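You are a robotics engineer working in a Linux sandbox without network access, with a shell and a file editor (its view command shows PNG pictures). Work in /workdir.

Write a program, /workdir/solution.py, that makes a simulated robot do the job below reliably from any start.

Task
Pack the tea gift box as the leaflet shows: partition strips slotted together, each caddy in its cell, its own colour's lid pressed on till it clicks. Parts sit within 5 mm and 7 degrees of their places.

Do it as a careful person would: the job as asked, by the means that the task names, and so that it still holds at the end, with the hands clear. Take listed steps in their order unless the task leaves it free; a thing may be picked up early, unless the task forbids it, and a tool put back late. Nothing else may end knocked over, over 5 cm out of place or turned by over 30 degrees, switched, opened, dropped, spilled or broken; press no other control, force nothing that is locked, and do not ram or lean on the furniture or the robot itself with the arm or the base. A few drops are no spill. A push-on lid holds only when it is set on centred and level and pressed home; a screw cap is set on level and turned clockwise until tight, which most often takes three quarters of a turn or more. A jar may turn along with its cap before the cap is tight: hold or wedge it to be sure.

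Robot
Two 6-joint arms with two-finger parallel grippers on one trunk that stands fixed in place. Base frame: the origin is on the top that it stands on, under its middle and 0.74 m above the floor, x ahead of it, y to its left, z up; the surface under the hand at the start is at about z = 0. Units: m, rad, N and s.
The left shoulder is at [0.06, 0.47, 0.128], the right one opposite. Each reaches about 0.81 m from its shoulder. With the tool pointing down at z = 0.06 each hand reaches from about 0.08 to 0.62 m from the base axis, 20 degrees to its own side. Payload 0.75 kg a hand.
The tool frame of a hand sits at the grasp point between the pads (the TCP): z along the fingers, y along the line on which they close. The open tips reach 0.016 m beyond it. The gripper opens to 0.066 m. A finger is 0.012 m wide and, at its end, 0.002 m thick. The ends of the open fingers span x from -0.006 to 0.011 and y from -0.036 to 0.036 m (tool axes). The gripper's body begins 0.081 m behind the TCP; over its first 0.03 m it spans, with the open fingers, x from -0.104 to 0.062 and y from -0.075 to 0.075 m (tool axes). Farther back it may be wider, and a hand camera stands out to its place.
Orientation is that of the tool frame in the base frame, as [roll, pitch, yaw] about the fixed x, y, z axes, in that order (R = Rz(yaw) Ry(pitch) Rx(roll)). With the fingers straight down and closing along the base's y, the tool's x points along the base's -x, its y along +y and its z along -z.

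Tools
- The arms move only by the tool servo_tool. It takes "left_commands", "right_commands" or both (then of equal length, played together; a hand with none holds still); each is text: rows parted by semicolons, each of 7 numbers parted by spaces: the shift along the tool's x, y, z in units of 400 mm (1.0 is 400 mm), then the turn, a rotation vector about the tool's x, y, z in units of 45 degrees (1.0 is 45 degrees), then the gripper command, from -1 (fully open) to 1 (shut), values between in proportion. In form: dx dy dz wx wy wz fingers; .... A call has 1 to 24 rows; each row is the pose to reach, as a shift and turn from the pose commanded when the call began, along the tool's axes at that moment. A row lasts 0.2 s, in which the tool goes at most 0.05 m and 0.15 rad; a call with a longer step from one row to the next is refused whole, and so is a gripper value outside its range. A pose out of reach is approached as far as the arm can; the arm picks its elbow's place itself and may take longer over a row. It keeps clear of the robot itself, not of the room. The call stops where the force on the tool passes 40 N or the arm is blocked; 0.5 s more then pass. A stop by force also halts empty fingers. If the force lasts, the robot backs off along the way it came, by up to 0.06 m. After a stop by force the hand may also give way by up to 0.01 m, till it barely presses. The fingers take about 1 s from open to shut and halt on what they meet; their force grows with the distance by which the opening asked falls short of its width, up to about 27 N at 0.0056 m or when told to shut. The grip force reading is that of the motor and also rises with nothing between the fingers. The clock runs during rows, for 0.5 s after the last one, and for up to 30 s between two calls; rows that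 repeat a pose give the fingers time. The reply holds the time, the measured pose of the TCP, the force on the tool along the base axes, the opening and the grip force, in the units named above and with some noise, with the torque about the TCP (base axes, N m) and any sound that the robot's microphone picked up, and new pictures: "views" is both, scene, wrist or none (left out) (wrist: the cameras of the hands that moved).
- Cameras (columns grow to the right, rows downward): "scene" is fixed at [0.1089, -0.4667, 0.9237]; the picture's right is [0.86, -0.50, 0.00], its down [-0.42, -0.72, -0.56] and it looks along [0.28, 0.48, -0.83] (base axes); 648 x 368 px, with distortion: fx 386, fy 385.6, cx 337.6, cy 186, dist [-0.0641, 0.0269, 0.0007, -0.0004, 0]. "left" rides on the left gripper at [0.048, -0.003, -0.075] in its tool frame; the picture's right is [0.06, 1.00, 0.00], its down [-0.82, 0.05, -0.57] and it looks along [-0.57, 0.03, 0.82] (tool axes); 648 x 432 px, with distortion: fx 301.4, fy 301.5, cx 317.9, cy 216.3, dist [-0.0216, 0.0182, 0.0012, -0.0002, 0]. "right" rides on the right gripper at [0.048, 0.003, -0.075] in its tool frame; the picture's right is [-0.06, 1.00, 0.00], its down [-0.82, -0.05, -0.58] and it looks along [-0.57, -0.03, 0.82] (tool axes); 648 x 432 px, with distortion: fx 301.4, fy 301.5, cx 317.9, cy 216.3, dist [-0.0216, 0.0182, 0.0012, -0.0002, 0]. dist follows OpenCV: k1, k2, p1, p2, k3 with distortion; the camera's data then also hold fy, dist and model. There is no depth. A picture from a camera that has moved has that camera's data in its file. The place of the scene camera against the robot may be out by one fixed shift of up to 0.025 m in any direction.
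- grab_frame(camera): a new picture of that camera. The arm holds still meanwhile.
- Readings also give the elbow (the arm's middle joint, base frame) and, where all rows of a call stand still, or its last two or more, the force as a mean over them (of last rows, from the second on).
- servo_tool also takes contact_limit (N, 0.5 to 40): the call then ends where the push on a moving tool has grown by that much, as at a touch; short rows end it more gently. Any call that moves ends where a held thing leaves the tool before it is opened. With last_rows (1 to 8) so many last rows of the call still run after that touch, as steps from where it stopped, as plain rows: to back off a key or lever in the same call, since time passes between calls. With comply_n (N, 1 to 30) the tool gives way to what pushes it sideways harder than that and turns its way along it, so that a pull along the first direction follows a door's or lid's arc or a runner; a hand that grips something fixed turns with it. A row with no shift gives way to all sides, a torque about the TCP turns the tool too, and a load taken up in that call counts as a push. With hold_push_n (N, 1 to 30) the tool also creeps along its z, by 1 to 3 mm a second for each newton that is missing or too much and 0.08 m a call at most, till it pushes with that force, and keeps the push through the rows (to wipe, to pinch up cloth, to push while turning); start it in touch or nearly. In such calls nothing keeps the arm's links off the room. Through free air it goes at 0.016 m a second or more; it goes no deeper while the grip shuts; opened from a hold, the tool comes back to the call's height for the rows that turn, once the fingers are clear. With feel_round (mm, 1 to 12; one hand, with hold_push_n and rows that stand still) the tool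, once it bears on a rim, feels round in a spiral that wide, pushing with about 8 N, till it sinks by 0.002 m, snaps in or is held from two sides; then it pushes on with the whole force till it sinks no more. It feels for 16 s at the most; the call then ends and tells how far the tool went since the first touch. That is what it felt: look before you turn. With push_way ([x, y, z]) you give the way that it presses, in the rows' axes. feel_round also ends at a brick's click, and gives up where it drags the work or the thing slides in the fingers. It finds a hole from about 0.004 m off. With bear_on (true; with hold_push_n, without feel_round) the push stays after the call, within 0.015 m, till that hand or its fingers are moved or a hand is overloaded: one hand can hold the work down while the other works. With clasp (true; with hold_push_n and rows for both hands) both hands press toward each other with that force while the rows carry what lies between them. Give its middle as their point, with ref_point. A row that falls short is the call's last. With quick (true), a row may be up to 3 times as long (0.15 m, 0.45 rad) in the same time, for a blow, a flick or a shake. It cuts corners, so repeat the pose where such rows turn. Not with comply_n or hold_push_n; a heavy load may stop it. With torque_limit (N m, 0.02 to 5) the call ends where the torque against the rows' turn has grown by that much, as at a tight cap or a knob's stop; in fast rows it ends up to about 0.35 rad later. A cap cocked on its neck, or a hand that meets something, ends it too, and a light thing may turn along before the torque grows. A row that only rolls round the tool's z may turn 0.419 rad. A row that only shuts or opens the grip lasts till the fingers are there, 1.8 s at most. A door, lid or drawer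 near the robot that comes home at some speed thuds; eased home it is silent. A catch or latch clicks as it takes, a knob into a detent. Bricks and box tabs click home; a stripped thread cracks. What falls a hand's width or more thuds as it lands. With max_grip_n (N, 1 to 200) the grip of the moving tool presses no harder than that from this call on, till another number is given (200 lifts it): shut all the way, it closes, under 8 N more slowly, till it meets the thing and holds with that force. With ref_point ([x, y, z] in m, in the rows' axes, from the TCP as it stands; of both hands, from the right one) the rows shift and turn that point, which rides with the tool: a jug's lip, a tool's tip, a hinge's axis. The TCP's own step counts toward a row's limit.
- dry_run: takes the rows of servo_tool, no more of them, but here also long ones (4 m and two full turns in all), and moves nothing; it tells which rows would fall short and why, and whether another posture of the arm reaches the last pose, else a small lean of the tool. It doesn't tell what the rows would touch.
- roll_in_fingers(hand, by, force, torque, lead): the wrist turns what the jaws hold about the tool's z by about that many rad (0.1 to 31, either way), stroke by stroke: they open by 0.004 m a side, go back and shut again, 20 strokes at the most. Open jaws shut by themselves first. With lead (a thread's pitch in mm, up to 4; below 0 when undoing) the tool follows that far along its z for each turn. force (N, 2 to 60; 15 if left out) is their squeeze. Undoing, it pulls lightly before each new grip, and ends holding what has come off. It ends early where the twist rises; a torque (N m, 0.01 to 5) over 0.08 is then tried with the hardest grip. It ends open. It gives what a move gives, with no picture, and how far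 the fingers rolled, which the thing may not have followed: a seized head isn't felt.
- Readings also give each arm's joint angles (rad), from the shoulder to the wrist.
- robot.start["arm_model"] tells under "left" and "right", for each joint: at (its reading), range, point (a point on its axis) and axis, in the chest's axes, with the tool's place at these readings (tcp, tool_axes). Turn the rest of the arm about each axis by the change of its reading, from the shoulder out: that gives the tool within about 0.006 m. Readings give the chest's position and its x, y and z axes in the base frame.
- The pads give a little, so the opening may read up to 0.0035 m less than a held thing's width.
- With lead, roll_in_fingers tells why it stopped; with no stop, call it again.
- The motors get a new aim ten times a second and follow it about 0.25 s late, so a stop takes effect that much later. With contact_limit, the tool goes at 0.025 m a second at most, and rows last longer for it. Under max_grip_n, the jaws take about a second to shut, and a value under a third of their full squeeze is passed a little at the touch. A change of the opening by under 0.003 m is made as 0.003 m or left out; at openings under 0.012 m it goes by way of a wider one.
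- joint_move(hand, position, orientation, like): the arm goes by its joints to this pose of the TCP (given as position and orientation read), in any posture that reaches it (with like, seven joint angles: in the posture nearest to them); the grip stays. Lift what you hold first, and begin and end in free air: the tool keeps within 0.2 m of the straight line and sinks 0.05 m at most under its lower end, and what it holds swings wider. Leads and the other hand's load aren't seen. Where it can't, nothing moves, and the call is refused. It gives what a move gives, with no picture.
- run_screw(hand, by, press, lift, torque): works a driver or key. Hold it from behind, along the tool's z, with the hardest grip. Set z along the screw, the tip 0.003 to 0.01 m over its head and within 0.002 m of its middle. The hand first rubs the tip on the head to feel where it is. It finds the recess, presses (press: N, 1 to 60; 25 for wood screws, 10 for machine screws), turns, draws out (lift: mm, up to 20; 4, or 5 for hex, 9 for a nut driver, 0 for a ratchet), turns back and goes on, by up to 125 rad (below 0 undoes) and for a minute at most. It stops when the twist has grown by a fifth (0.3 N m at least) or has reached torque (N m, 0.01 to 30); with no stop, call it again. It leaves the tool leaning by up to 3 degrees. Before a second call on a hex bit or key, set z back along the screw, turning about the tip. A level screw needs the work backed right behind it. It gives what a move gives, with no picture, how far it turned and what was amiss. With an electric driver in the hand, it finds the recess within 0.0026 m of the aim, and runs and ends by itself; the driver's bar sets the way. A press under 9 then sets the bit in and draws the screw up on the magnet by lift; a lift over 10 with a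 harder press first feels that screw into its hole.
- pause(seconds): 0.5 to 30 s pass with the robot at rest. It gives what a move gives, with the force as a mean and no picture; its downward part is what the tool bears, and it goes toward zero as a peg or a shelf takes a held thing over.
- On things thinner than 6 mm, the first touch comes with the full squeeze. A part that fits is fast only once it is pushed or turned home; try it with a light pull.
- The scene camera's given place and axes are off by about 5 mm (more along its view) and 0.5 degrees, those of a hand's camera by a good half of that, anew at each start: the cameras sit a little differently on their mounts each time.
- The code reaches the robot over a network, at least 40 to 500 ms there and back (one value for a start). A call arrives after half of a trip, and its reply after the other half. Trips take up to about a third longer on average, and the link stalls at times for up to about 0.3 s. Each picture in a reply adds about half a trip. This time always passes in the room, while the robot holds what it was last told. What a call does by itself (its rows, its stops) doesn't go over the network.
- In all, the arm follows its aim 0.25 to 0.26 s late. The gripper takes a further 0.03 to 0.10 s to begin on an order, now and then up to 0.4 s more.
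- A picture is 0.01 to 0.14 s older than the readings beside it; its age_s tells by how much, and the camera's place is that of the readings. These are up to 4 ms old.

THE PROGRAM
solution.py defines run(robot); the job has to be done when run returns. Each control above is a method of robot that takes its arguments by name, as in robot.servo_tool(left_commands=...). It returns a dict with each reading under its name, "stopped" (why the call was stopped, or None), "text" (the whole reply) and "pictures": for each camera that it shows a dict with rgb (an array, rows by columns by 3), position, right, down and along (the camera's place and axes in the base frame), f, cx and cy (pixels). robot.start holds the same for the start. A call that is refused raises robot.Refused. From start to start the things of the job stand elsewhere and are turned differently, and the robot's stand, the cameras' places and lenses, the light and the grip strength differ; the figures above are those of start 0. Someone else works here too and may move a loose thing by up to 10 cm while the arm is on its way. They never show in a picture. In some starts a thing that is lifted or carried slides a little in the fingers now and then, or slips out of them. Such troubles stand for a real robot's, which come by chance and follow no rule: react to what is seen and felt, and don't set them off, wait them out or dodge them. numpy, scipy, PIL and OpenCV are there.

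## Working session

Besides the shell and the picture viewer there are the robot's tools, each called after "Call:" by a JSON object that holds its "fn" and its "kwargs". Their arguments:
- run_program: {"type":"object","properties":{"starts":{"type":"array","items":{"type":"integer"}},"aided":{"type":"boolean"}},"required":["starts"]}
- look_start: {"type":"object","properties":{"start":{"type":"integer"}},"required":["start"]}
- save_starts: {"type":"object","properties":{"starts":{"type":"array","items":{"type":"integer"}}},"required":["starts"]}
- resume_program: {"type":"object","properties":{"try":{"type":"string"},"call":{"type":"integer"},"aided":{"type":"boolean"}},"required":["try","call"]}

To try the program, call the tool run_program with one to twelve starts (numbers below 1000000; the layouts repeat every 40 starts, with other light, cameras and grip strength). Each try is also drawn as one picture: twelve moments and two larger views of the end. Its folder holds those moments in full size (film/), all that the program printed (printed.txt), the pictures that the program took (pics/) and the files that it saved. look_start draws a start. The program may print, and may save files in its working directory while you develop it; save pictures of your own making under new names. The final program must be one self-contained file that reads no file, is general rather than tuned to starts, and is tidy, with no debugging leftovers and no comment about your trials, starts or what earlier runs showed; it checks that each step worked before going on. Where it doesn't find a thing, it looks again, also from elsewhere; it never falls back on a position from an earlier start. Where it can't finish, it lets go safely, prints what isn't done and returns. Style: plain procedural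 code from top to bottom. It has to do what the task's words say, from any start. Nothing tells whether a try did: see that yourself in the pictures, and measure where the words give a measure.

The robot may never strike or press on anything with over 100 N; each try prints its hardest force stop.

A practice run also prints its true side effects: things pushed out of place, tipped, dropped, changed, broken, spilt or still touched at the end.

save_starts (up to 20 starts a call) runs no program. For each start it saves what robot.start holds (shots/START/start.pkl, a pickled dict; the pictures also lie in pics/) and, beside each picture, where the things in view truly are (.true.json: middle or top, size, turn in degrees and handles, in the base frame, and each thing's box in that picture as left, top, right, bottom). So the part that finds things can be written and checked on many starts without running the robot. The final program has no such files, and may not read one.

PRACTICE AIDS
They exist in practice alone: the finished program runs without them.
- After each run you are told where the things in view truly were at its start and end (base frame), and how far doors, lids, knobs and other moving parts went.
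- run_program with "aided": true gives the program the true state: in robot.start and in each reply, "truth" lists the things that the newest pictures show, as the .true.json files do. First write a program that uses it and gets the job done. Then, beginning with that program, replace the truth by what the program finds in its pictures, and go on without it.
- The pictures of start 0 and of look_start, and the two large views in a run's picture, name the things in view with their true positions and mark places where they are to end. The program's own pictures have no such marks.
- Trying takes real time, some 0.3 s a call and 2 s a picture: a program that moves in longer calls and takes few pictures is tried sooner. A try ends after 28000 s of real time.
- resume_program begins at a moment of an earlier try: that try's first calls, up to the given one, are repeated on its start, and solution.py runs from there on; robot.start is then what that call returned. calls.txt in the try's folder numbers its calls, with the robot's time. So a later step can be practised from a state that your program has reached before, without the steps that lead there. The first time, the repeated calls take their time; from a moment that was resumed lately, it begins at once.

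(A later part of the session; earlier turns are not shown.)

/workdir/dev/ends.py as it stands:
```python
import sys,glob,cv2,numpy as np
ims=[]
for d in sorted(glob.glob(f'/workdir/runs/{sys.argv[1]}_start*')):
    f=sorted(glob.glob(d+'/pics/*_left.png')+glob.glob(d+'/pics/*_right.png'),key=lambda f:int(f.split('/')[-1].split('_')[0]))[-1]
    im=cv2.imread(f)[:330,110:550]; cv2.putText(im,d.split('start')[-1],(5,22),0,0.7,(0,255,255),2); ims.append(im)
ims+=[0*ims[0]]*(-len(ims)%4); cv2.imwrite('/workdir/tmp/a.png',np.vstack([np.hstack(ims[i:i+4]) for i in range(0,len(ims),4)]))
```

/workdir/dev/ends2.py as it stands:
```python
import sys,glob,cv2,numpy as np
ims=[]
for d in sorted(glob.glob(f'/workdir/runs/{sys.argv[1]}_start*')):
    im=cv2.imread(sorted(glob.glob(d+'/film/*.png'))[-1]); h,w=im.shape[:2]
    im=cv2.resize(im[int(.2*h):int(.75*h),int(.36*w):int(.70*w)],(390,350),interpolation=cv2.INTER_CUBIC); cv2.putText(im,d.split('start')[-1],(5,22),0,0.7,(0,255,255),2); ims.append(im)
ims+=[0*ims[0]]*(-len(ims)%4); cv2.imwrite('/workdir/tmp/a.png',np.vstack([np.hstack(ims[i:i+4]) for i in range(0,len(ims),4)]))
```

View /workdir/tmp/a.png

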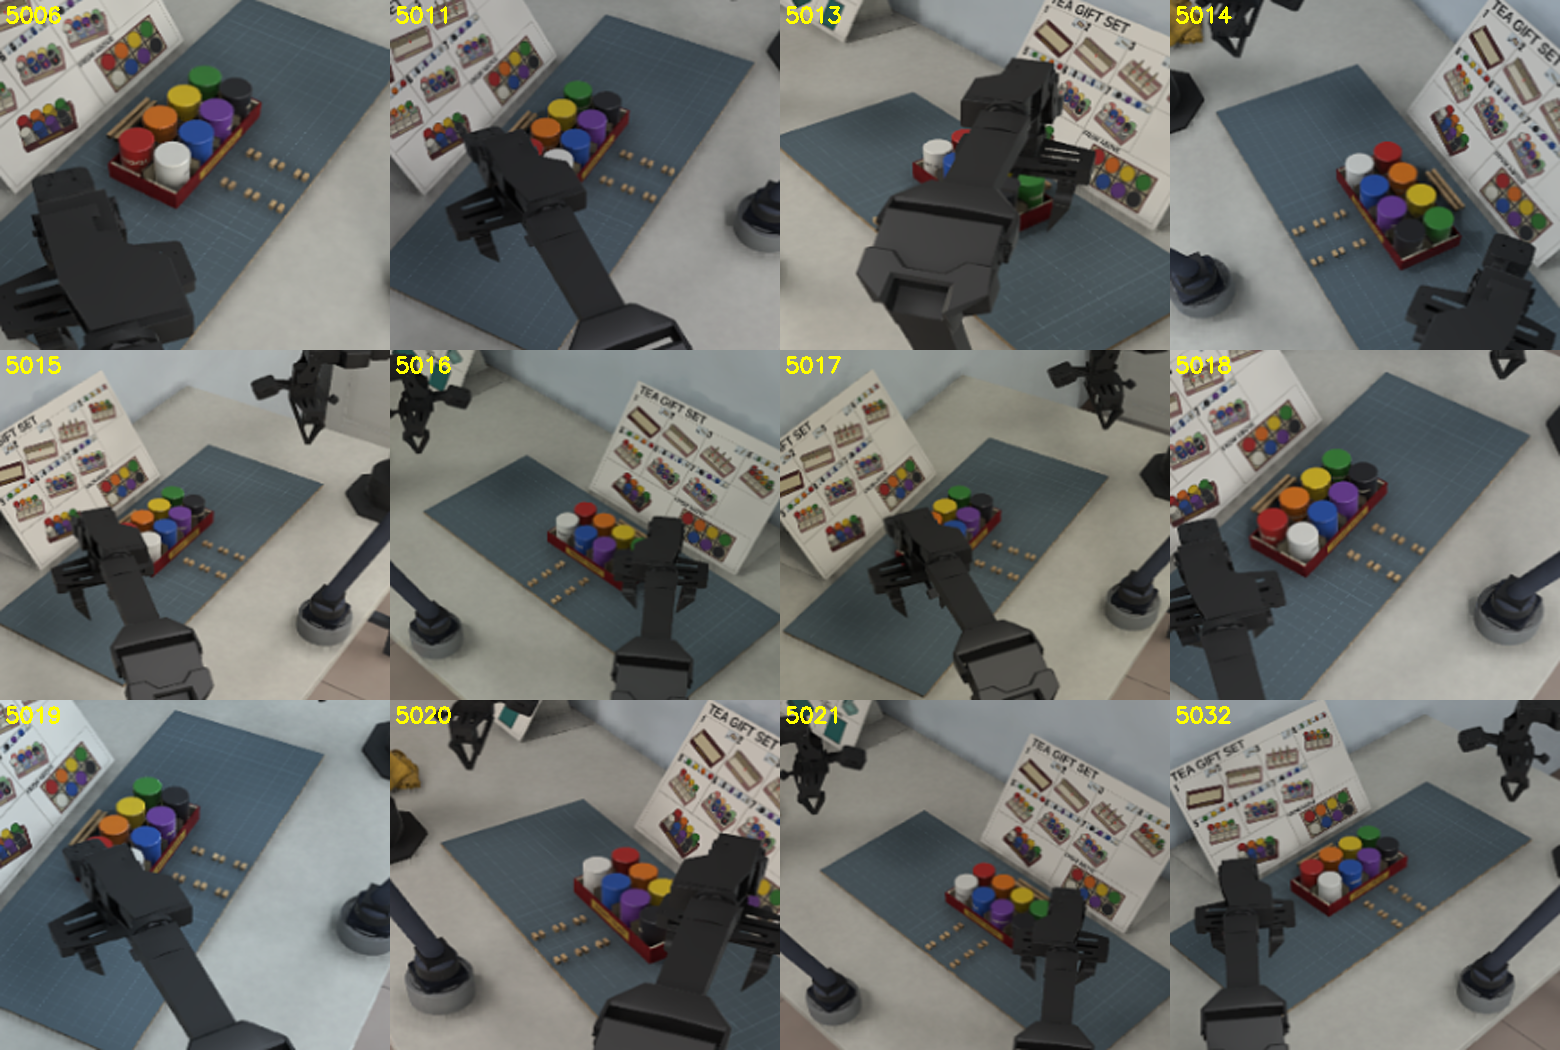

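Call:
{"fn": "run_program", "kwargs": {"starts": [5022,5023,5024,5025,5026,5027,5028,5029,5030,5031,5033,5034]}}

```text
start 5022: the program ran to its end; ended at 1217 s after 683 calls; force stops 0; side effects: none; picture: runs/044_start5022/film.png
truly, at the start (base frame, m): long partition strip middle [0.497, -0.05, 0.031], turned -90.0 degrees; short partition strip middle [0.234, -0.05, 0.031], turned -90.0 degrees; short partition strip middle [0.272, -0.05, 0.031], turned -90.0 degrees; short partition strip middle [0.31, -0.05, 0.031], turned -90.0 degrees; tea caddy middle [0.362, 0.233, 0.043], turned 16.0 degrees; tea caddy middle [0.438, 0.382, 0.035], turned 34.0 degrees; tea caddy middle [0.463, 0.304, 0.043], turned 10.0 degrees; tea caddy middle [0.452, 0.12, 0.043], turned -102.0 degrees; tea caddy middle [0.547, 0.237, 0.039], turned -48.0 degrees; tea caddy middle [0.372, 0.12, 0.043], turned -78.0 degrees; tea caddy middle [0.162, 0.229, 0.023], turned 94.0 degrees; red caddy lid middle [0.351, -0.275, 0.016], turned -44.0 degrees; orange caddy lid middle [0.138, -0.194, 0.008], turned -47.0 degrees; yellow caddy lid middle [0.236, -0.372, 0.016], turned -97.0 degrees; green caddy lid middle [0.323, -0.371, 0.016], turned -129.0 degrees; white caddy lid middle [0.257, -0.244, 0.016], turned 82.0 degrees
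truly, at the end (base frame, m): long partition strip middle [0.402, -0.05, 0.035], turned -90.0 degrees; short partition strip middle [0.402, -0.104, 0.035], turned 179.0 degrees; short partition strip middle [0.402, 0.003, 0.035], turned -179.0 degrees; short partition strip middle [0.402, -0.05, 0.035], turned -180.0 degrees; tea caddy middle [0.428, 0.03, 0.047], turned 31.0 degrees; tea caddy middle [0.428, -0.023, 0.047], turned 18.0 degrees; tea caddy middle [0.43, -0.079, 0.047], turned -65.0 degrees; tea caddy middle [0.431, -0.13, 0.047], turned -162.0 degrees; tea caddy middle [0.377, 0.028, 0.047], turned -77.0 degrees; tea caddy middle [0.374, -0.023, 0.047], turned -123.0 degrees; tea caddy middle [0.376, -0.075, 0.047], turned 152.0 degrees; tea caddy middle [0.375, -0.131, 0.047], turned 177.0 degrees; red caddy lid middle [0.428, 0.03, 0.078], turned 16.0 degrees; orange caddy lid middle [0.428, -0.023, 0.079], turned -47.0 degrees; yellow caddy lid middle [0.43, -0.079, 0.078], turned -96.0 degrees; green caddy lid middle [0.431, -0.13, 0.078], turned -129.0 degrees
The box is packed.

start 5023: the program ran to its end; ended at 1200 s after 684 calls; force stops 0; side effects: none; picture: runs/044_start5023/film.png
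truly, at the start (base frame, m): long partition strip middle [0.497, -0.05, 0.031], turned -90.0 degrees; short partition strip middle [0.234, -0.05, 0.031], turned -90.0 degrees; short partition strip middle [0.272, -0.05, 0.031], turned -90.0 degrees; short partition strip middle [0.31, -0.05, 0.031], turned -90.0 degrees; tea caddy middle [0.41, 0.196, 0.043], turned 22.0 degrees; tea caddy middle [0.181, 0.128, 0.035], turned 56.0 degrees; tea caddy middle [0.405, 0.392, 0.023], turned 3.0 degrees; tea caddy middle [0.491, 0.12, 0.043], turned 29.0 degrees; tea caddy middle [0.476, 0.273, 0.043], turned 8.0 degrees; tea caddy middle [0.372, 0.12, 0.043], turned -78.0 degrees; tea caddy middle [0.251, 0.211, 0.043], turned 19.0 degrees; red caddy lid middle [0.372, -0.22, 0.016], turned -90.0 degrees; orange caddy lid middle [0.221, -0.212, 0.016], turned -7.0 degrees; yellow caddy lid middle [0.286, -0.41, 0.016], turned 23.0 degrees; green caddy lid middle [0.523, -0.341, 0.016], turned 41.0 degrees; white caddy lid middle [0.136, -0.202, 0.008], turned -111.0 degrees
truly, at the end (base frame, m): long partition strip middle [0.4, -0.051, 0.035], turned -90.0 degrees; short partition strip middle [0.4, -0.105, 0.035], turned 180.0 degrees; short partition strip middle [0.401, 0.002, 0.035], turned 0.0 degrees; short partition strip middle [0.401, -0.051, 0.035], turned -179.0 degrees; tea caddy middle [0.429, 0.03, 0.047], turned 21.0 degrees; tea caddy middle [0.426, -0.023, 0.047], turned 26.0 degrees; tea caddy middle [0.428, -0.078, 0.047], turned -51.0 degrees; tea caddy middle [0.427, -0.13, 0.047], turned 29.0 degrees; tea caddy middle [0.375, 0.029, 0.047], turned 41.0 degrees; tea caddy middle [0.374, -0.023, 0.047], turned -123.0 degrees; tea caddy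 middle [0.373, -0.077, 0.047], turned -26.0 degrees; tea caddy middle [0.374, -0.131, 0.047], turned -161.0 degrees; red caddy lid middle [0.429, 0.03, 0.078], turned -45.0 degrees; orange caddy lid middle [0.426, -0.023, 0.078], turned -21.0 degrees; yellow caddy lid middle [0.428, -0.078, 0.079], turned 53.0 degrees; green caddy lid middle [0.427, -0.13, 0.078], turned 56.0 degrees
The box is packed.

start 5024: the program ran to its end; ended at 1362 s after 676 calls; force stops 0; side effects: none; picture: runs/044_start5024/film.png
truly, at the start (base frame, m): long partition strip middle [0.497, -0.05, 0.031], turned -90.0 degrees; short partition strip middle [0.234, -0.05, 0.031], turned -90.0 degrees; short partition strip middle [0.272, -0.05, 0.031], turned -90.0 degrees; short partition strip middle [0.31, -0.05, 0.031], turned -90.0 degrees; tea caddy middle [0.408, 0.267, 0.043], turned -93.0 degrees; tea caddy middle [0.26, 0.13, 0.043], turned 37.0 degrees; tea caddy middle [0.433, 0.384, 0.023], turned 177.0 degrees; tea caddy middle [0.444, 0.134, 0.043], turned 1.0 degrees; tea caddy middle [0.497, 0.207, 0.043], turned -71.0 degrees; tea caddy middle [0.372, 0.12, 0.043], turned -78.0 degrees; tea caddy middle [0.271, 0.379, 0.023], turned -178.0 degrees; tea caddy middle [0.223, 0.257, 0.043], turned 71.0 degrees; red caddy lid middle [0.372, -0.22, 0.016], turned -90.0 degrees; orange caddy lid middle [0.242, -0.413, 0.016], turned 146.0 degrees; yellow caddy lid middle [0.099, -0.194, 0.008], turned -80.0 degrees; green caddy lid middle [0.482, -0.32, 0.016], turned 34.0 degrees
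truly, at the end (base frame, m): long partition strip middle [0.401, -0.049, 0.035], turned -90.0 degrees; short partition strip middle [0.401, -0.102, 0.035], turned -179.0 degrees; short partition strip middle [0.4, 0.005, 0.035], turned 0.0 degrees; short partition strip middle [0.4, -0.049, 0.035], turned -180.0 degrees; tea caddy middle [0.429, 0.033, 0.047], turned -108.0 degrees; tea caddy middle [0.429, -0.023, 0.047], turned 37.0 degrees; tea caddy middle [0.426, -0.074, 0.047], turned 152.0 degrees; tea caddy middle [0.427, -0.127, 0.047], turned 75.0 degrees; tea caddy middle [0.373, 0.03, 0.047], turned -56.0 degrees; tea caddy middle [0.374, -0.02, 0.047], turned -77.0 degrees; tea caddy middle [0.373, -0.075, 0.047], turned -178.0 degrees; tea caddy middle [0.372, -0.13, 0.047], turned 27.0 degrees; red caddy lid middle [0.429, 0.033, 0.078], turned -45.0 degrees; orange caddy lid middle [0.429, -0.023, 0.078], turned 160.0 degrees; yellow caddy lid middle [0.426, -0.074, 0.079], turned -141.0 degrees; green caddy lid middle [0.427, -0.127, 0.078], turned 94.0 degrees
green caddy: it is not where it was
purple caddy: it slipped out of the fingers
The box is packed.

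start 5025: the program ran to its end; ended at 1222 s after 734 calls; force stops 0; side effects: none; picture: runs/044_start5025/film.png
truly, at the start (base frame, m): long partition strip middle [0.497, -0.05, 0.031], turned -90.0 degrees; short partition strip middle [0.234, -0.05, 0.031], turned -90.0 degrees; short partition strip middle [0.272, -0.05, 0.031], turned -90.0 degrees; short partition strip middle [0.31, -0.05, 0.031], turned -90.0 degrees; tea caddy middle [0.305, 0.373, 0.023], turned -175.0 degrees; tea caddy middle [0.101, 0.095, 0.035], turned -86.0 degrees; tea caddy middle [0.507, 0.269, 0.043], turned 28.0 degrees; tea caddy middle [0.452, 0.12, 0.043], turned -102.0 degrees; tea caddy middle [0.421, 0.215, 0.043], turned -67.0 degrees; tea caddy middle [0.374, 0.142, 0.043], turned -111.0 degrees; tea caddy middle [0.232, 0.295, 0.043], turned -77.0 degrees; tea caddy middle [0.245, 0.208, 0.043], turned 166.0 degrees; red caddy lid middle [0.372, -0.22, 0.016], turned -90.0 degrees; orange caddy lid middle [0.182, -0.139, 0.008], turned 29.0 degrees; yellow caddy lid middle [0.219, -0.291, 0.016], turned -54.0 degrees; green caddy lid middle [0.436, -0.324, 0.016], turned 168.0 degrees
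truly, at the end (base frame, m): long partition strip middle [0.401, -0.051, 0.035], turned -90.0 degrees; short partition strip middle [0.401, -0.105, 0.035], turned 180.0 degrees; short partition strip middle [0.401, 0.003, 0.035], turned 1.0 degrees; short partition strip middle [0.401, -0.05, 0.035], turned 180.0 degrees; tea caddy middle [0.428, 0.029, 0.047], turned -21.0 degrees; tea caddy middle [0.427, -0.024, 0.047], turned 4.0 degrees; tea caddy middle [0.427, -0.079, 0.047], turned -33.0 degrees; tea caddy middle [0.427, -0.132, 0.047], turned -72.0 degrees; tea caddy middle [0.375, 0.028, 0.047], turned -59.0 degrees; tea caddy middle [0.374, -0.025, 0.047], turned -37.0 degrees; tea caddy middle [0.373, -0.078, 0.047], turned -122.0 degrees; tea caddy middle [0.373, -0.132, 0.047], turned 166.0 degrees; red caddy lid middle [0.429, 0.029, 0.079], turned -92.0 degrees; orange caddy lid middle [0.427, -0.024, 0.078], turned 29.0 degrees; yellow caddy lid middle [0.427, -0.079, 0.078], turned -39.0 degrees; green caddy lid middle [0.427, -0.132, 0.078], turned -43.0 degrees
orange caddy: it is not where it was
blue caddy: it slipped out of the fingers
The box is packed.

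start 5026: the program ran to its end; ended at 1262 s after 666 calls; force stops 0; side effects: none; picture: runs/044_start5026/film.png
truly, at the start (base frame, m): long partition strip middle [0.497, -0.05, 0.031], turned -90.0 degrees; short partition strip middle [0.234, -0.05, 0.031], turned -90.0 degrees; short partition strip middle [0.272, -0.05, 0.031], turned -90.0 degrees; short partition strip middle [0.31, -0.05, 0.031], turned -90.0 degrees; tea caddy middle [0.372, 0.196, 0.043], turned -102.0 degrees; tea caddy middle [0.143, 0.12, 0.035], turned -6.0 degrees; tea caddy middle [0.398, 0.318, 0.043], turned -97.0 degrees; tea caddy middle [0.481, 0.11, 0.043], turned 130.0 degrees; tea caddy middle [0.469, 0.3, 0.043], turned -138.0 degrees; tea caddy middle [0.372, 0.12, 0.043], turned -78.0 degrees; tea caddy middle [0.267, 0.209, 0.043], turned -3.0 degrees; tea caddy middle [0.197, 0.31, 0.039], turned 28.0 degrees; red caddy lid middle [0.372, -0.22, 0.016], turned -90.0 degrees; orange caddy lid middle [0.115, -0.315, 0.008], turned -25.0 degrees; yellow caddy lid middle [0.105, -0.221, 0.008], turned -163.0 degrees; green caddy lid middle [0.362, -0.402, 0.016], turned 170.0 degrees
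truly, at the end (base frame, m): long partition strip middle [0.401, -0.05, 0.035], turned -90.0 degrees; short partition strip middle [0.401, -0.104, 0.035], turned 180.0 degrees; short partition strip middle [0.401, 0.003, 0.035], turned -2.0 degrees; short partition strip middle [0.402, -0.051, 0.035], turned 180.0 degrees; tea caddy middle [0.428, 0.029, 0.047], turned -117.0 degrees; tea caddy middle [0.431, -0.022, 0.047], turned 7.0 degrees; tea caddy middle [0.429, -0.079, 0.047], turned -96.0 degrees; tea caddy middle [0.428, -0.13, 0.047], turned 105.0 degrees; tea caddy middle [0.376, 0.03, 0.047], turned 65.0 degrees; tea caddy middle [0.374, -0.024, 0.047], turned -93.0 degrees; tea caddy middle [0.374, -0.077, 0.047], turned -48.0 degrees; tea caddy middle [0.374, -0.131, 0.047], turned -57.0 degrees; red caddy lid middle [0.428, 0.029, 0.078], turned -30.0 degrees; orange caddy lid middle [0.431, -0.022, 0.079], turned 125.0 degrees; yellow caddy lid middle [0.429, -0.079, 0.078], turned -163.0 degrees; green caddy lid middle [0.428, -0.13, 0.079], turned -115.0 degrees
orange caddy: it is not where it was
white caddy: it slipped out of the fingers
The box is packed.

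start 5027: the program ran to its end; ended at 928 s after 573 calls; force stops 0; side effects: none; picture: runs/044_start5027/film.png
truly, at the start (base frame, m): long partition strip middle [0.447, 0.0, 0.031], turned -90.0 degrees; short partition strip middle [0.184, 0.0, 0.031], turned -90.0 degrees; short partition strip middle [0.222, 0.0, 0.031], turned -90.0 degrees; short partition strip middle [0.26, 0.0, 0.031], turned -90.0 degrees; tea caddy middle [0.322, 0.246, 0.043], turned -102.0 degrees; tea caddy middle [0.235, 0.135, 0.043], turned 20.0 degrees; tea caddy middle [0.325, 0.399, 0.039], turned -76.0 degrees; tea caddy middle [0.437, 0.157, 0.043], turned -67.0 degrees; tea caddy middle [0.458, 0.268, 0.043], turned 106.0 degrees; tea caddy middle [0.322, 0.17, 0.043], turned -78.0 degrees; tea caddy middle [0.22, 0.266, 0.043], turned 110.0 degrees; tea caddy middle [0.108, 0.271, 0.035], turned -39.0 degrees; red caddy lid middle [0.314, -0.161, 0.016], turned -85.0 degrees; orange caddy lid middle [0.16, -0.22, 0.014], turned -148.0 degrees; yellow caddy lid middle [0.085, -0.092, 0.008], turned -73.0 degrees; green caddy lid middle [0.415, -0.242, 0.016], turned -86.0 degrees
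truly, at the end (base frame, m): long partition strip middle [0.35, -0.001, 0.035], turned -90.0 degrees; short partition strip middle [0.35, -0.055, 0.035], turned 180.0 degrees; short partition strip middle [0.35, 0.053, 0.035], turned 0.0 degrees; short partition strip middle [0.35, -0.001, 0.035], turned 180.0 degrees; tea caddy middle [0.377, 0.081, 0.047], turned -147.0 degrees; tea caddy middle [0.379, 0.026, 0.047], turned 5.0 degrees; tea caddy middle [0.375, -0.03, 0.047], turned 103.0 degrees; tea caddy middle [0.375, -0.083, 0.047], turned -82.0 degrees; tea caddy middle [0.324, 0.078, 0.047], turned 89.0 degrees; tea caddy middle [0.322, 0.027, 0.047], turned 27.0 degrees; tea caddy middle [0.322, -0.028, 0.047], turned 140.0 degrees; tea caddy middle [0.324, -0.081, 0.047], turned -24.0 degrees; red caddy lid middle [0.377, 0.081, 0.078], turned -116.0 degrees; orange caddy lid middle [0.379, 0.026, 0.079], turned 134.0 degrees; yellow caddy lid middle [0.375, -0.03, 0.078], turned -102.0 degrees; green caddy lid middle [0.375, -0.083, 0.079], turned -71.0 degrees
The box is packed.

start 5028: the program ran to its end; ended at 1126 s after 712 calls; force stops 0; side effects: none; picture: runs/044_start5028/film.png
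truly, at the start (base frame, m): long partition strip middle [0.497, 0.05, 0.031], turned -90.0 degrees; short partition strip middle [0.234, 0.05, 0.031], turned -90.0 degrees; short partition strip middle [0.272, 0.05, 0.031], turned -90.0 degrees; short partition strip middle [0.31, 0.05, 0.031], turned -90.0 degrees; tea caddy middle [0.434, 0.45, 0.039], turned -101.0 degrees; tea caddy middle [0.149, 0.211, 0.035], turned 34.0 degrees; tea caddy middle [0.344, 0.451, 0.039], turned -19.0 degrees; tea caddy middle [0.494, 0.201, 0.043], turned 87.0 degrees; tea caddy middle [0.509, 0.363, 0.043], turned 19.0 degrees; tea caddy middle [0.343, 0.228, 0.043], turned -171.0 degrees; tea caddy middle [0.149, 0.298, 0.023], turned -90.0 degrees; tea caddy middle [0.292, 0.296, 0.043], turned -90.0 degrees; red caddy lid middle [0.372, -0.12, 0.016], turned -90.0 degrees; orange caddy lid middle [0.298, -0.228, 0.016], turned -18.0 degrees; yellow caddy lid middle [0.253, -0.344, 0.013], turned 63.0 degrees; green caddy lid middle [0.524, -0.262, 0.016], turned -170.0 degrees
truly, at the end (base frame, m): long partition strip middle [0.397, 0.049, 0.035], turned -91.0 degrees; short partition strip middle [0.397, -0.005, 0.035], turned 180.0 degrees; short partition strip middle [0.398, 0.102, 0.035], turned -1.0 degrees; short partition strip middle [0.398, 0.048, 0.035], turned 0.0 degrees; tea caddy middle [0.425, 0.129, 0.047], turned -56.0 degrees; tea caddy middle [0.423, 0.075, 0.047], turned 18.0 degrees; tea caddy middle [0.424, 0.02, 0.047], turned -171.0 degrees; tea caddy middle [0.421, -0.031, 0.047], turned 58.0 degrees; tea caddy middle [0.373, 0.128, 0.047], turned -12.0 degrees; tea caddy middle [0.372, 0.076, 0.047], turned -81.0 degrees; tea caddy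 middle [0.369, 0.023, 0.047], turned 66.0 degrees; tea caddy middle [0.369, -0.031, 0.047], turned -121.0 degrees; red caddy lid middle [0.425, 0.129, 0.078], turned -31.0 degrees; orange caddy lid middle [0.423, 0.075, 0.078], turned -49.0 degrees; yellow caddy lid middle [0.424, 0.02, 0.078], turned -147.0 degrees; green caddy lid middle [0.421, -0.031, 0.078], turned 162.0 degrees
green lid: it does not sit right
The box is packed.

start 5029: the program ran to its end; ended at 1246 s after 672 calls; force stops 0; side effects: none; picture: runs/044_start5029/film.png
truly, at the start (base frame, m): long partition strip middle [0.497, -0.05, 0.031], turned -90.0 degrees; short partition strip middle [0.234, -0.05, 0.031], turned -90.0 degrees; short partition strip middle [0.272, -0.05, 0.031], turned -90.0 degrees; short partition strip middle [0.31, -0.05, 0.031], turned -90.0 degrees; tea caddy middle [0.441, 0.23, 0.043], turned -167.0 degrees; tea caddy middle [0.226, 0.089, 0.043], turned -139.0 degrees; tea caddy middle [0.437, 0.31, 0.043], turned 3.0 degrees; tea caddy middle [0.492, 0.113, 0.043], turned 167.0 degrees; tea caddy middle [0.525, 0.249, 0.043], turned 46.0 degrees; tea caddy middle [0.372, 0.12, 0.043], turned -78.0 degrees; tea caddy middle [0.176, 0.214, 0.035], turned 45.0 degrees; tea caddy middle [0.288, 0.373, 0.035], turned -141.0 degrees; red caddy lid middle [0.372, -0.22, 0.016], turned -90.0 degrees; orange caddy lid middle [0.225, -0.35, 0.016], turned -155.0 degrees; yellow caddy lid middle [0.213, -0.252, 0.015], turned 44.0 degrees; green caddy lid middle [0.4, -0.304, 0.016], turned -12.0 degrees
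truly, at the end (base frame, m): long partition strip middle [0.399, -0.049, 0.035], turned -90.0 degrees; short partition strip middle [0.398, -0.103, 0.035], turned 180.0 degrees; short partition strip middle [0.4, 0.004, 0.035], turned -1.0 degrees; short partition strip middle [0.399, -0.049, 0.035], turned -179.0 degrees; tea caddy middle [0.426, 0.031, 0.047], turned -167.0 degrees; tea caddy middle [0.428, -0.021, 0.047], turned -169.0 degrees; tea caddy middle [0.426, -0.075, 0.047], turned -58.0 degrees; tea caddy middle [0.429, -0.131, 0.047], turned -134.0 degrees; tea caddy middle [0.375, 0.033, 0.047], turned 91.0 degrees; tea caddy middle [0.372, -0.02, 0.047], turned -108.0 degrees; tea caddy middle [0.372, -0.075, 0.047], turned 14.0 degrees; tea caddy middle [0.372, -0.13, 0.047], turned 144.0 degrees; red caddy lid middle [0.426, 0.031, 0.078], turned -45.0 degrees; orange caddy lid middle [0.428, -0.021, 0.078], turned -141.0 degrees; yellow caddy lid middle [0.426, -0.075, 0.078], turned -62.0 degrees; green caddy lid middle [0.429, -0.131, 0.078], turned 108.0 degrees
purple caddy: it is not where it was
The box is packed.

start 5030: the program ran to its end; ended at 1180 s after 697 calls; force stops 0; side effects: none; picture: runs/044_start5030/film.png
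truly, at the start (base frame, m): long partition strip middle [0.497, -0.05, 0.031], turned -90.0 degrees; short partition strip middle [0.234, -0.05, 0.031], turned -90.0 degrees; short partition strip middle [0.272, -0.05, 0.031], turned -90.0 degrees; short partition strip middle [0.31, -0.05, 0.031], turned -90.0 degrees; tea caddy middle [0.372, 0.196, 0.043], turned -102.0 degrees; tea caddy middle [0.3, 0.085, 0.043], turned -58.0 degrees; tea caddy middle [0.385, 0.315, 0.043], turned 149.0 degrees; tea caddy middle [0.452, 0.12, 0.043], turned -102.0 degrees; tea caddy middle [0.476, 0.301, 0.043], turned 135.0 degrees; tea caddy middle [0.372, 0.12, 0.043], turned -78.0 degrees; tea caddy middle [0.239, 0.356, 0.035], turned -156.0 degrees; tea caddy middle [0.265, 0.215, 0.043], turned -130.0 degrees; red caddy lid middle [0.388, -0.221, 0.016], turned 29.0 degrees; orange caddy lid middle [0.301, -0.168, 0.016], turned -99.0 degrees; yellow caddy lid middle [0.199, -0.365, 0.013], turned -15.0 degrees; green caddy lid middle [0.452, -0.296, 0.016], turned -90.0 degrees
truly, at the end (base frame, m): long partition strip middle [0.399, -0.051, 0.035], turned -90.0 degrees; short partition strip middle [0.399, -0.105, 0.035], turned -180.0 degrees; short partition strip middle [0.4, 0.003, 0.035], turned 0.0 degrees; short partition strip middle [0.4, -0.051, 0.035], turned -180.0 degrees; tea caddy middle [0.427, 0.028, 0.047], turned -105.0 degrees; tea caddy middle [0.425, -0.024, 0.047], turned -73.0 degrees; tea caddy middle [0.427, -0.078, 0.047], turned 87.0 degrees; tea caddy middle [0.427, -0.13, 0.047], turned -42.0 degrees; tea caddy middle [0.373, 0.029, 0.047], turned 157.0 degrees; tea caddy middle [0.373, -0.024, 0.047], turned -108.0 degrees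; tea caddy middle [0.374, -0.077, 0.047], turned 129.0 degrees; tea caddy middle [0.373, -0.13, 0.047], turned -91.0 degrees; red caddy lid middle [0.427, 0.028, 0.078], turned 74.0 degrees; orange caddy lid middle [0.425, -0.024, 0.078], turned -128.0 degrees; yellow caddy lid middle [0.427, -0.078, 0.078], turned -148.0 degrees; green caddy lid middle [0.427, -0.13, 0.078], turned 15.0 degrees
white caddy: it is not where it was
black caddy: it slipped out of the fingers
The box is packed.

start 5031: the program ran to its end; ended at 1114 s after 721 calls; force stops 0; side effects: none; picture: runs/044_start5031/film.png
truly, at the start (base frame, m): long partition strip middle [0.497, -0.05, 0.031], turned -90.0 degrees; short partition strip middle [0.234, -0.05, 0.031], turned -90.0 degrees; short partition strip middle [0.272, -0.05, 0.031], turned -90.0 degrees; short partition strip middle [0.31, -0.05, 0.031], turned -90.0 degrees; tea caddy middle [0.521, 0.215, 0.043], turned 34.0 degrees; tea caddy middle [0.225, 0.111, 0.043], turned 101.0 degrees; tea caddy middle [0.417, 0.28, 0.043], turned 170.0 degrees; tea caddy middle [0.452, 0.12, 0.043], turned -102.0 degrees; tea caddy middle [0.452, 0.196, 0.043], turned -90.0 degrees; tea caddy middle [0.372, 0.12, 0.043], turned -78.0 degrees; tea caddy middle [0.289, 0.311, 0.043], turned -11.0 degrees; tea caddy middle [0.177, 0.281, 0.023], turned 94.0 degrees; red caddy lid middle [0.372, -0.22, 0.016], turned -90.0 degrees; orange caddy lid middle [0.082, -0.133, 0.008], turned 109.0 degrees; yellow caddy lid middle [0.262, -0.29, 0.016], turned -159.0 degrees; green caddy lid middle [0.405, -0.416, 0.016], turned 121.0 degrees
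truly, at the end (base frame, m): long partition strip middle [0.4, -0.051, 0.035], turned -90.0 degrees; short partition strip middle [0.401, -0.105, 0.035], turned -180.0 degrees; short partition strip middle [0.4, 0.004, 0.035], turned 0.0 degrees; short partition strip middle [0.401, -0.051, 0.035], turned 180.0 degrees; tea caddy middle [0.426, 0.029, 0.047], turned 4.0 degrees; tea caddy middle [0.426, -0.025, 0.047], turned 72.0 degrees; tea caddy middle [0.427, -0.077, 0.047], turned 110.0 degrees; tea caddy middle [0.427, -0.131, 0.047], turned -27.0 degrees; tea caddy middle [0.374, 0.032, 0.047], turned -45.0 degrees; tea caddy middle [0.371, -0.025, 0.047], turned -108.0 degrees; tea caddy middle [0.372, -0.077, 0.047], turned -86.0 degrees; tea caddy middle [0.373, -0.131, 0.047], turned -9.0 degrees; red caddy lid middle [0.426, 0.029, 0.078], turned -106.0 degrees; orange caddy lid middle [0.426, -0.025, 0.078], turned 108.0 degrees; yellow caddy lid middle [0.427, -0.077, 0.079], turned -144.0 degrees; green caddy lid middle [0.427, -0.131, 0.078], turned 106.0 degrees
The box is packed.

start 5033: the program ran to its end; ended at 966 s after 624 calls; force stops 0; side effects: none; picture: runs/044_start5033/film.png
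truly, at the start (base frame, m): long partition strip middle [0.497, -0.05, 0.031], turned -90.0 degrees; short partition strip middle [0.234, -0.05, 0.031], turned -90.0 degrees; short partition strip middle [0.272, -0.05, 0.031], turned -90.0 degrees; short partition strip middle [0.31, -0.05, 0.031], turned -90.0 degrees; tea caddy middle [0.372, 0.196, 0.043], turned -102.0 degrees; tea caddy middle [0.178, 0.157, 0.035], turned -60.0 degrees; tea caddy middle [0.376, 0.294, 0.043], turned -137.0 degrees; tea caddy middle [0.477, 0.104, 0.043], turned 162.0 degrees; tea caddy middle [0.472, 0.275, 0.043], turned 154.0 degrees; tea caddy middle [0.372, 0.12, 0.043], turned -78.0 degrees; tea caddy middle [0.114, 0.241, 0.035], turned -96.0 degrees; tea caddy middle [0.29, 0.321, 0.043], turned -130.0 degrees; red caddy lid middle [0.377, -0.211, 0.016], turned -112.0 degrees; orange caddy lid middle [0.208, -0.387, 0.014], turned -23.0 degrees; yellow caddy lid middle [0.221, -0.296, 0.016], turned 26.0 degrees; green caddy lid middle [0.346, -0.293, 0.016], turned 24.0 degrees
truly, at the end (base frame, m): long partition strip middle [0.4, -0.05, 0.035], turned -90.0 degrees; short partition strip middle [0.4, -0.104, 0.035], turned 179.0 degrees; short partition strip middle [0.4, 0.004, 0.035], turned 0.0 degrees; short partition strip middle [0.4, -0.05, 0.035], turned -180.0 degrees; tea caddy middle [0.427, 0.031, 0.047], turned -87.0 degrees; tea caddy middle [0.427, -0.024, 0.047], turned -31.0 degrees; tea caddy middle [0.427, -0.077, 0.047], turned -139.0 degrees; tea caddy middle [0.427, -0.131, 0.047], turned -137.0 degrees; tea caddy middle [0.373, 0.03, 0.047], turned 169.0 degrees; tea caddy middle [0.373, -0.023, 0.047], turned -63.0 degrees;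 tea caddy middle [0.372, -0.077, 0.047], turned -111.0 degrees; tea caddy middle [0.372, -0.13, 0.047], turned -175.0 degrees; red caddy lid middle [0.427, 0.031, 0.079], turned -112.0 degrees; orange caddy lid middle [0.427, -0.024, 0.078], turned -171.0 degrees; yellow caddy lid middle [0.427, -0.077, 0.078], turned 71.0 degrees; green caddy lid middle [0.427, -0.131, 0.078], turned -81.0 degrees
The box is packed.

start 5034: the program ran to its end; ended at 1372 s after 795 calls; force stops 0; side effects: none; picture: runs/044_start5034/film.png
truly, at the start (base frame, m): long partition strip middle [0.497, -0.05, 0.031], turned -90.0 degrees; short partition strip middle [0.234, -0.05, 0.031], turned -90.0 degrees; short partition strip middle [0.272, -0.05, 0.031], turned -90.0 degrees; short partition strip middle [0.31, -0.05, 0.031], turned -90.0 degrees; tea caddy middle [0.45, 0.283, 0.043], turned 69.0 degrees; tea caddy middle [0.164, 0.106, 0.023], turned -93.0 degrees; tea caddy middle [0.474, 0.205, 0.043], turned -133.0 degrees; tea caddy middle [0.49, 0.116, 0.043], turned -85.0 degrees; tea caddy middle [0.346, 0.381, 0.023], turned 1.0 degrees; tea caddy middle [0.372, 0.12, 0.043], turned -78.0 degrees; tea caddy middle [0.254, 0.308, 0.043], turned -59.0 degrees; tea caddy middle [0.167, 0.206, 0.023], turned 83.0 degrees; red caddy lid middle [0.372, -0.22, 0.016], turned -90.0 degrees; orange caddy lid middle [0.198, -0.345, 0.012], turned -1.0 degrees; yellow caddy lid middle [0.211, -0.238, 0.015], turned 21.0 degrees; green caddy lid middle [0.474, -0.318, 0.016], turned -5.0 degrees
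truly, at the end (base frame, m): long partition strip middle [0.398, -0.051, 0.035], turned -89.0 degrees; short partition strip middle [0.399, -0.104, 0.035], turned 180.0 degrees; short partition strip middle [0.398, 0.003, 0.035], turned -3.0 degrees; short partition strip middle [0.398, -0.05, 0.035], turned -179.0 degrees; tea caddy middle [0.423, 0.031, 0.047], turned 24.0 degrees; tea caddy middle [0.426, -0.023, 0.047], turned 97.0 degrees; tea caddy middle [0.427, -0.077, 0.047], turned -133.0 degrees; tea caddy middle [0.426, -0.13, 0.047], turned -114.0 degrees; tea caddy middle [0.371, 0.031, 0.047], turned -156.0 degrees; tea caddy middle [0.369, -0.023, 0.047], turned -138.0 degrees; tea caddy middle [0.372, -0.076, 0.047], turned -133.0 degrees; tea caddy middle [0.372, -0.129, 0.047], turned -24.0 degrees; red caddy lid middle [0.423, 0.031, 0.078], turned -45.0 degrees; orange caddy lid middle [0.426, -0.023, 0.078], turned -151.0 degrees; yellow caddy lid middle [0.427, -0.077, 0.078], turned -24.0 degrees; green caddy lid middle [0.426, -0.13, 0.078], turned 116.0 degrees
red lid: it does not sit right
The box is packed.
```

```bash
cd /workdir/dev; python ends.py 044; cp ../tmp/a.png ../tmp/b.png; python ends2.py 044; python - <<'EOF'
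import cv2,numpy as np
a=cv2.imread('/workdir/tmp/a.png'); b=cv2.imread('/workdir/tmp/b.png')
a=cv2.resize(a,(1200,int(a.shape[0]*1200/a.shape[1])),interpolation=cv2.INTER_AREA); b=cv2.resize(b,(1200,int(b.shape[0]*1200/b.shape[1])),interpolation=cv2.INTER_AREA)
cv2.imwrite('/workdir/tmp/a.png',np.vstack([b,a]))
EOF
```

```text
(no output)
```

View /workdir/tmp/a.png

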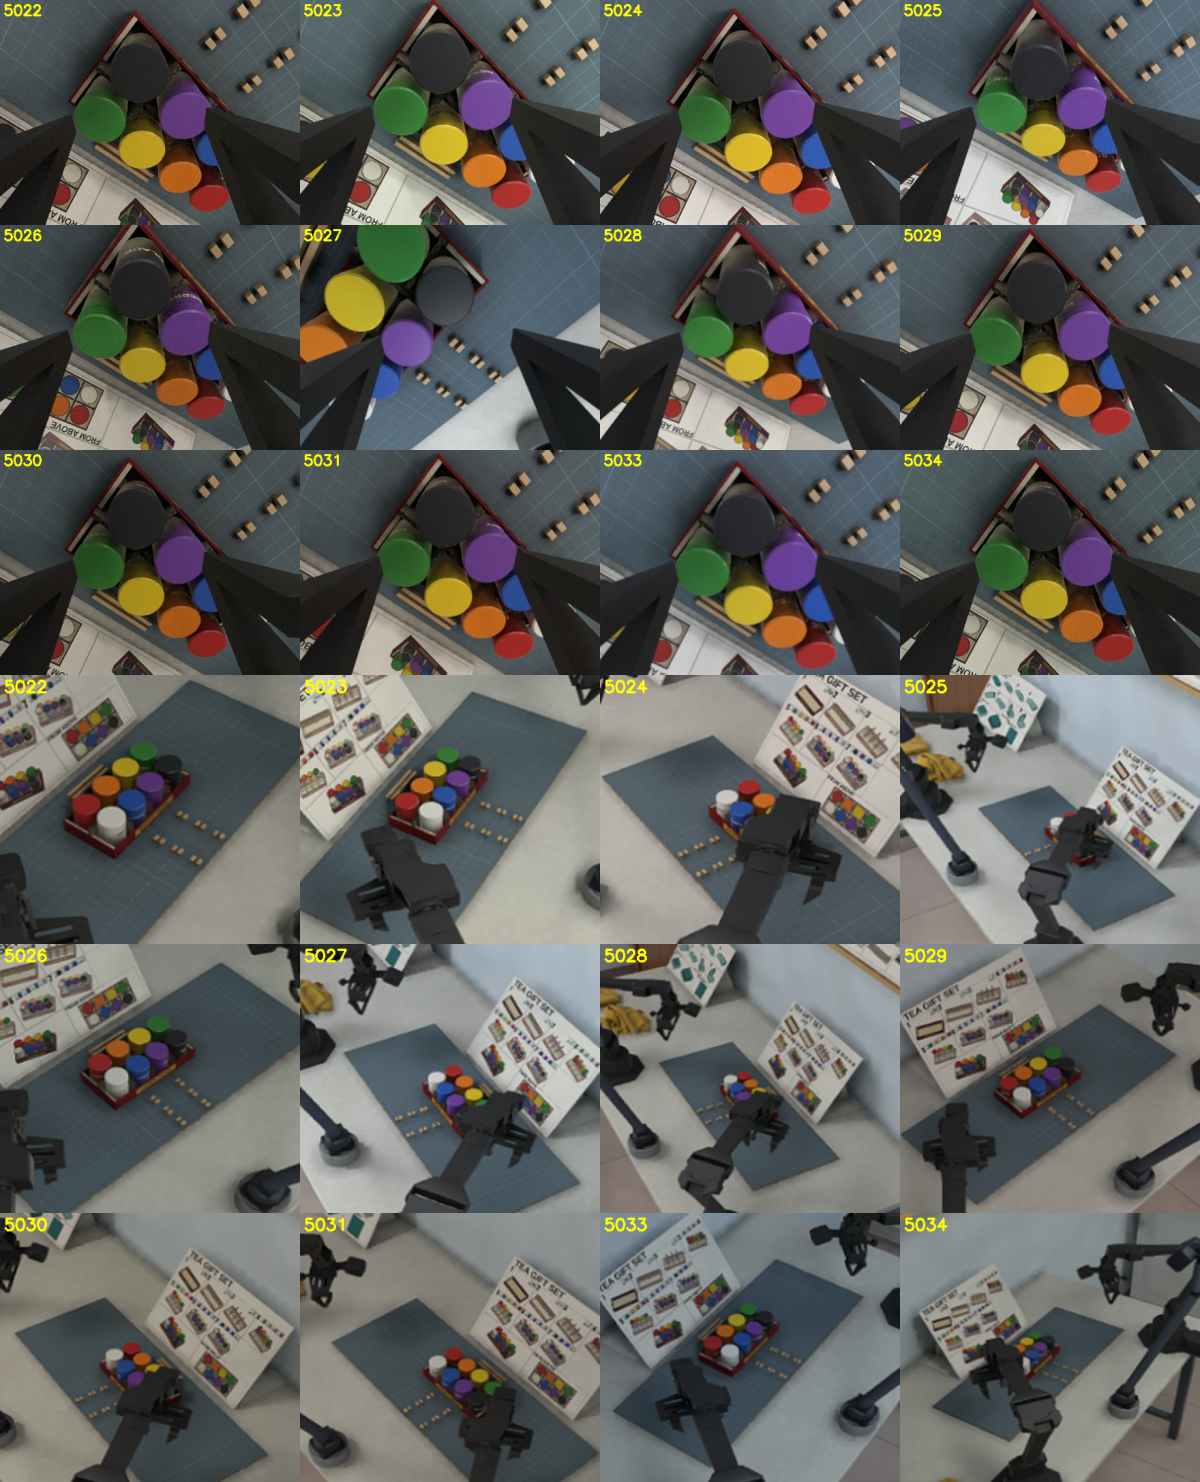

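```bash
cd /workdir; md5sum solution.py dev/final_043.py; wc -l solution.py; grep -n "note(\|open(\|pickle\|truth\|describe(\|import " solution.py; awk 'length>120' solution.py | wc -l; grep -n "print(" solution.py
```

```text
775cdea078ff8121ba075860e04e154b  solution.py
775cdea078ff8121ba075860e04e154b  dev/final_043.py
1793 solution.py
7:from functools import partial
8:from itertools import product
9:from types import SimpleNamespace as Record
11:import cv2
12:import numpy as np
13:from numpy.linalg import inv, norm
14:from scipy.optimize import linear_sum_assignment
15:from scipy.spatial.transform import Rotation
0
1730:            print(f"{thing.colour} {thing.kind}: {trouble}")
1775:            print(f"The {arm.name} hand could not be parked: {trouble}")
1790:        print(f"Cannot go on: {trouble}")
1793:    print("Not done: " + ", ".join(undone) if undone else "The box is packed.")
```

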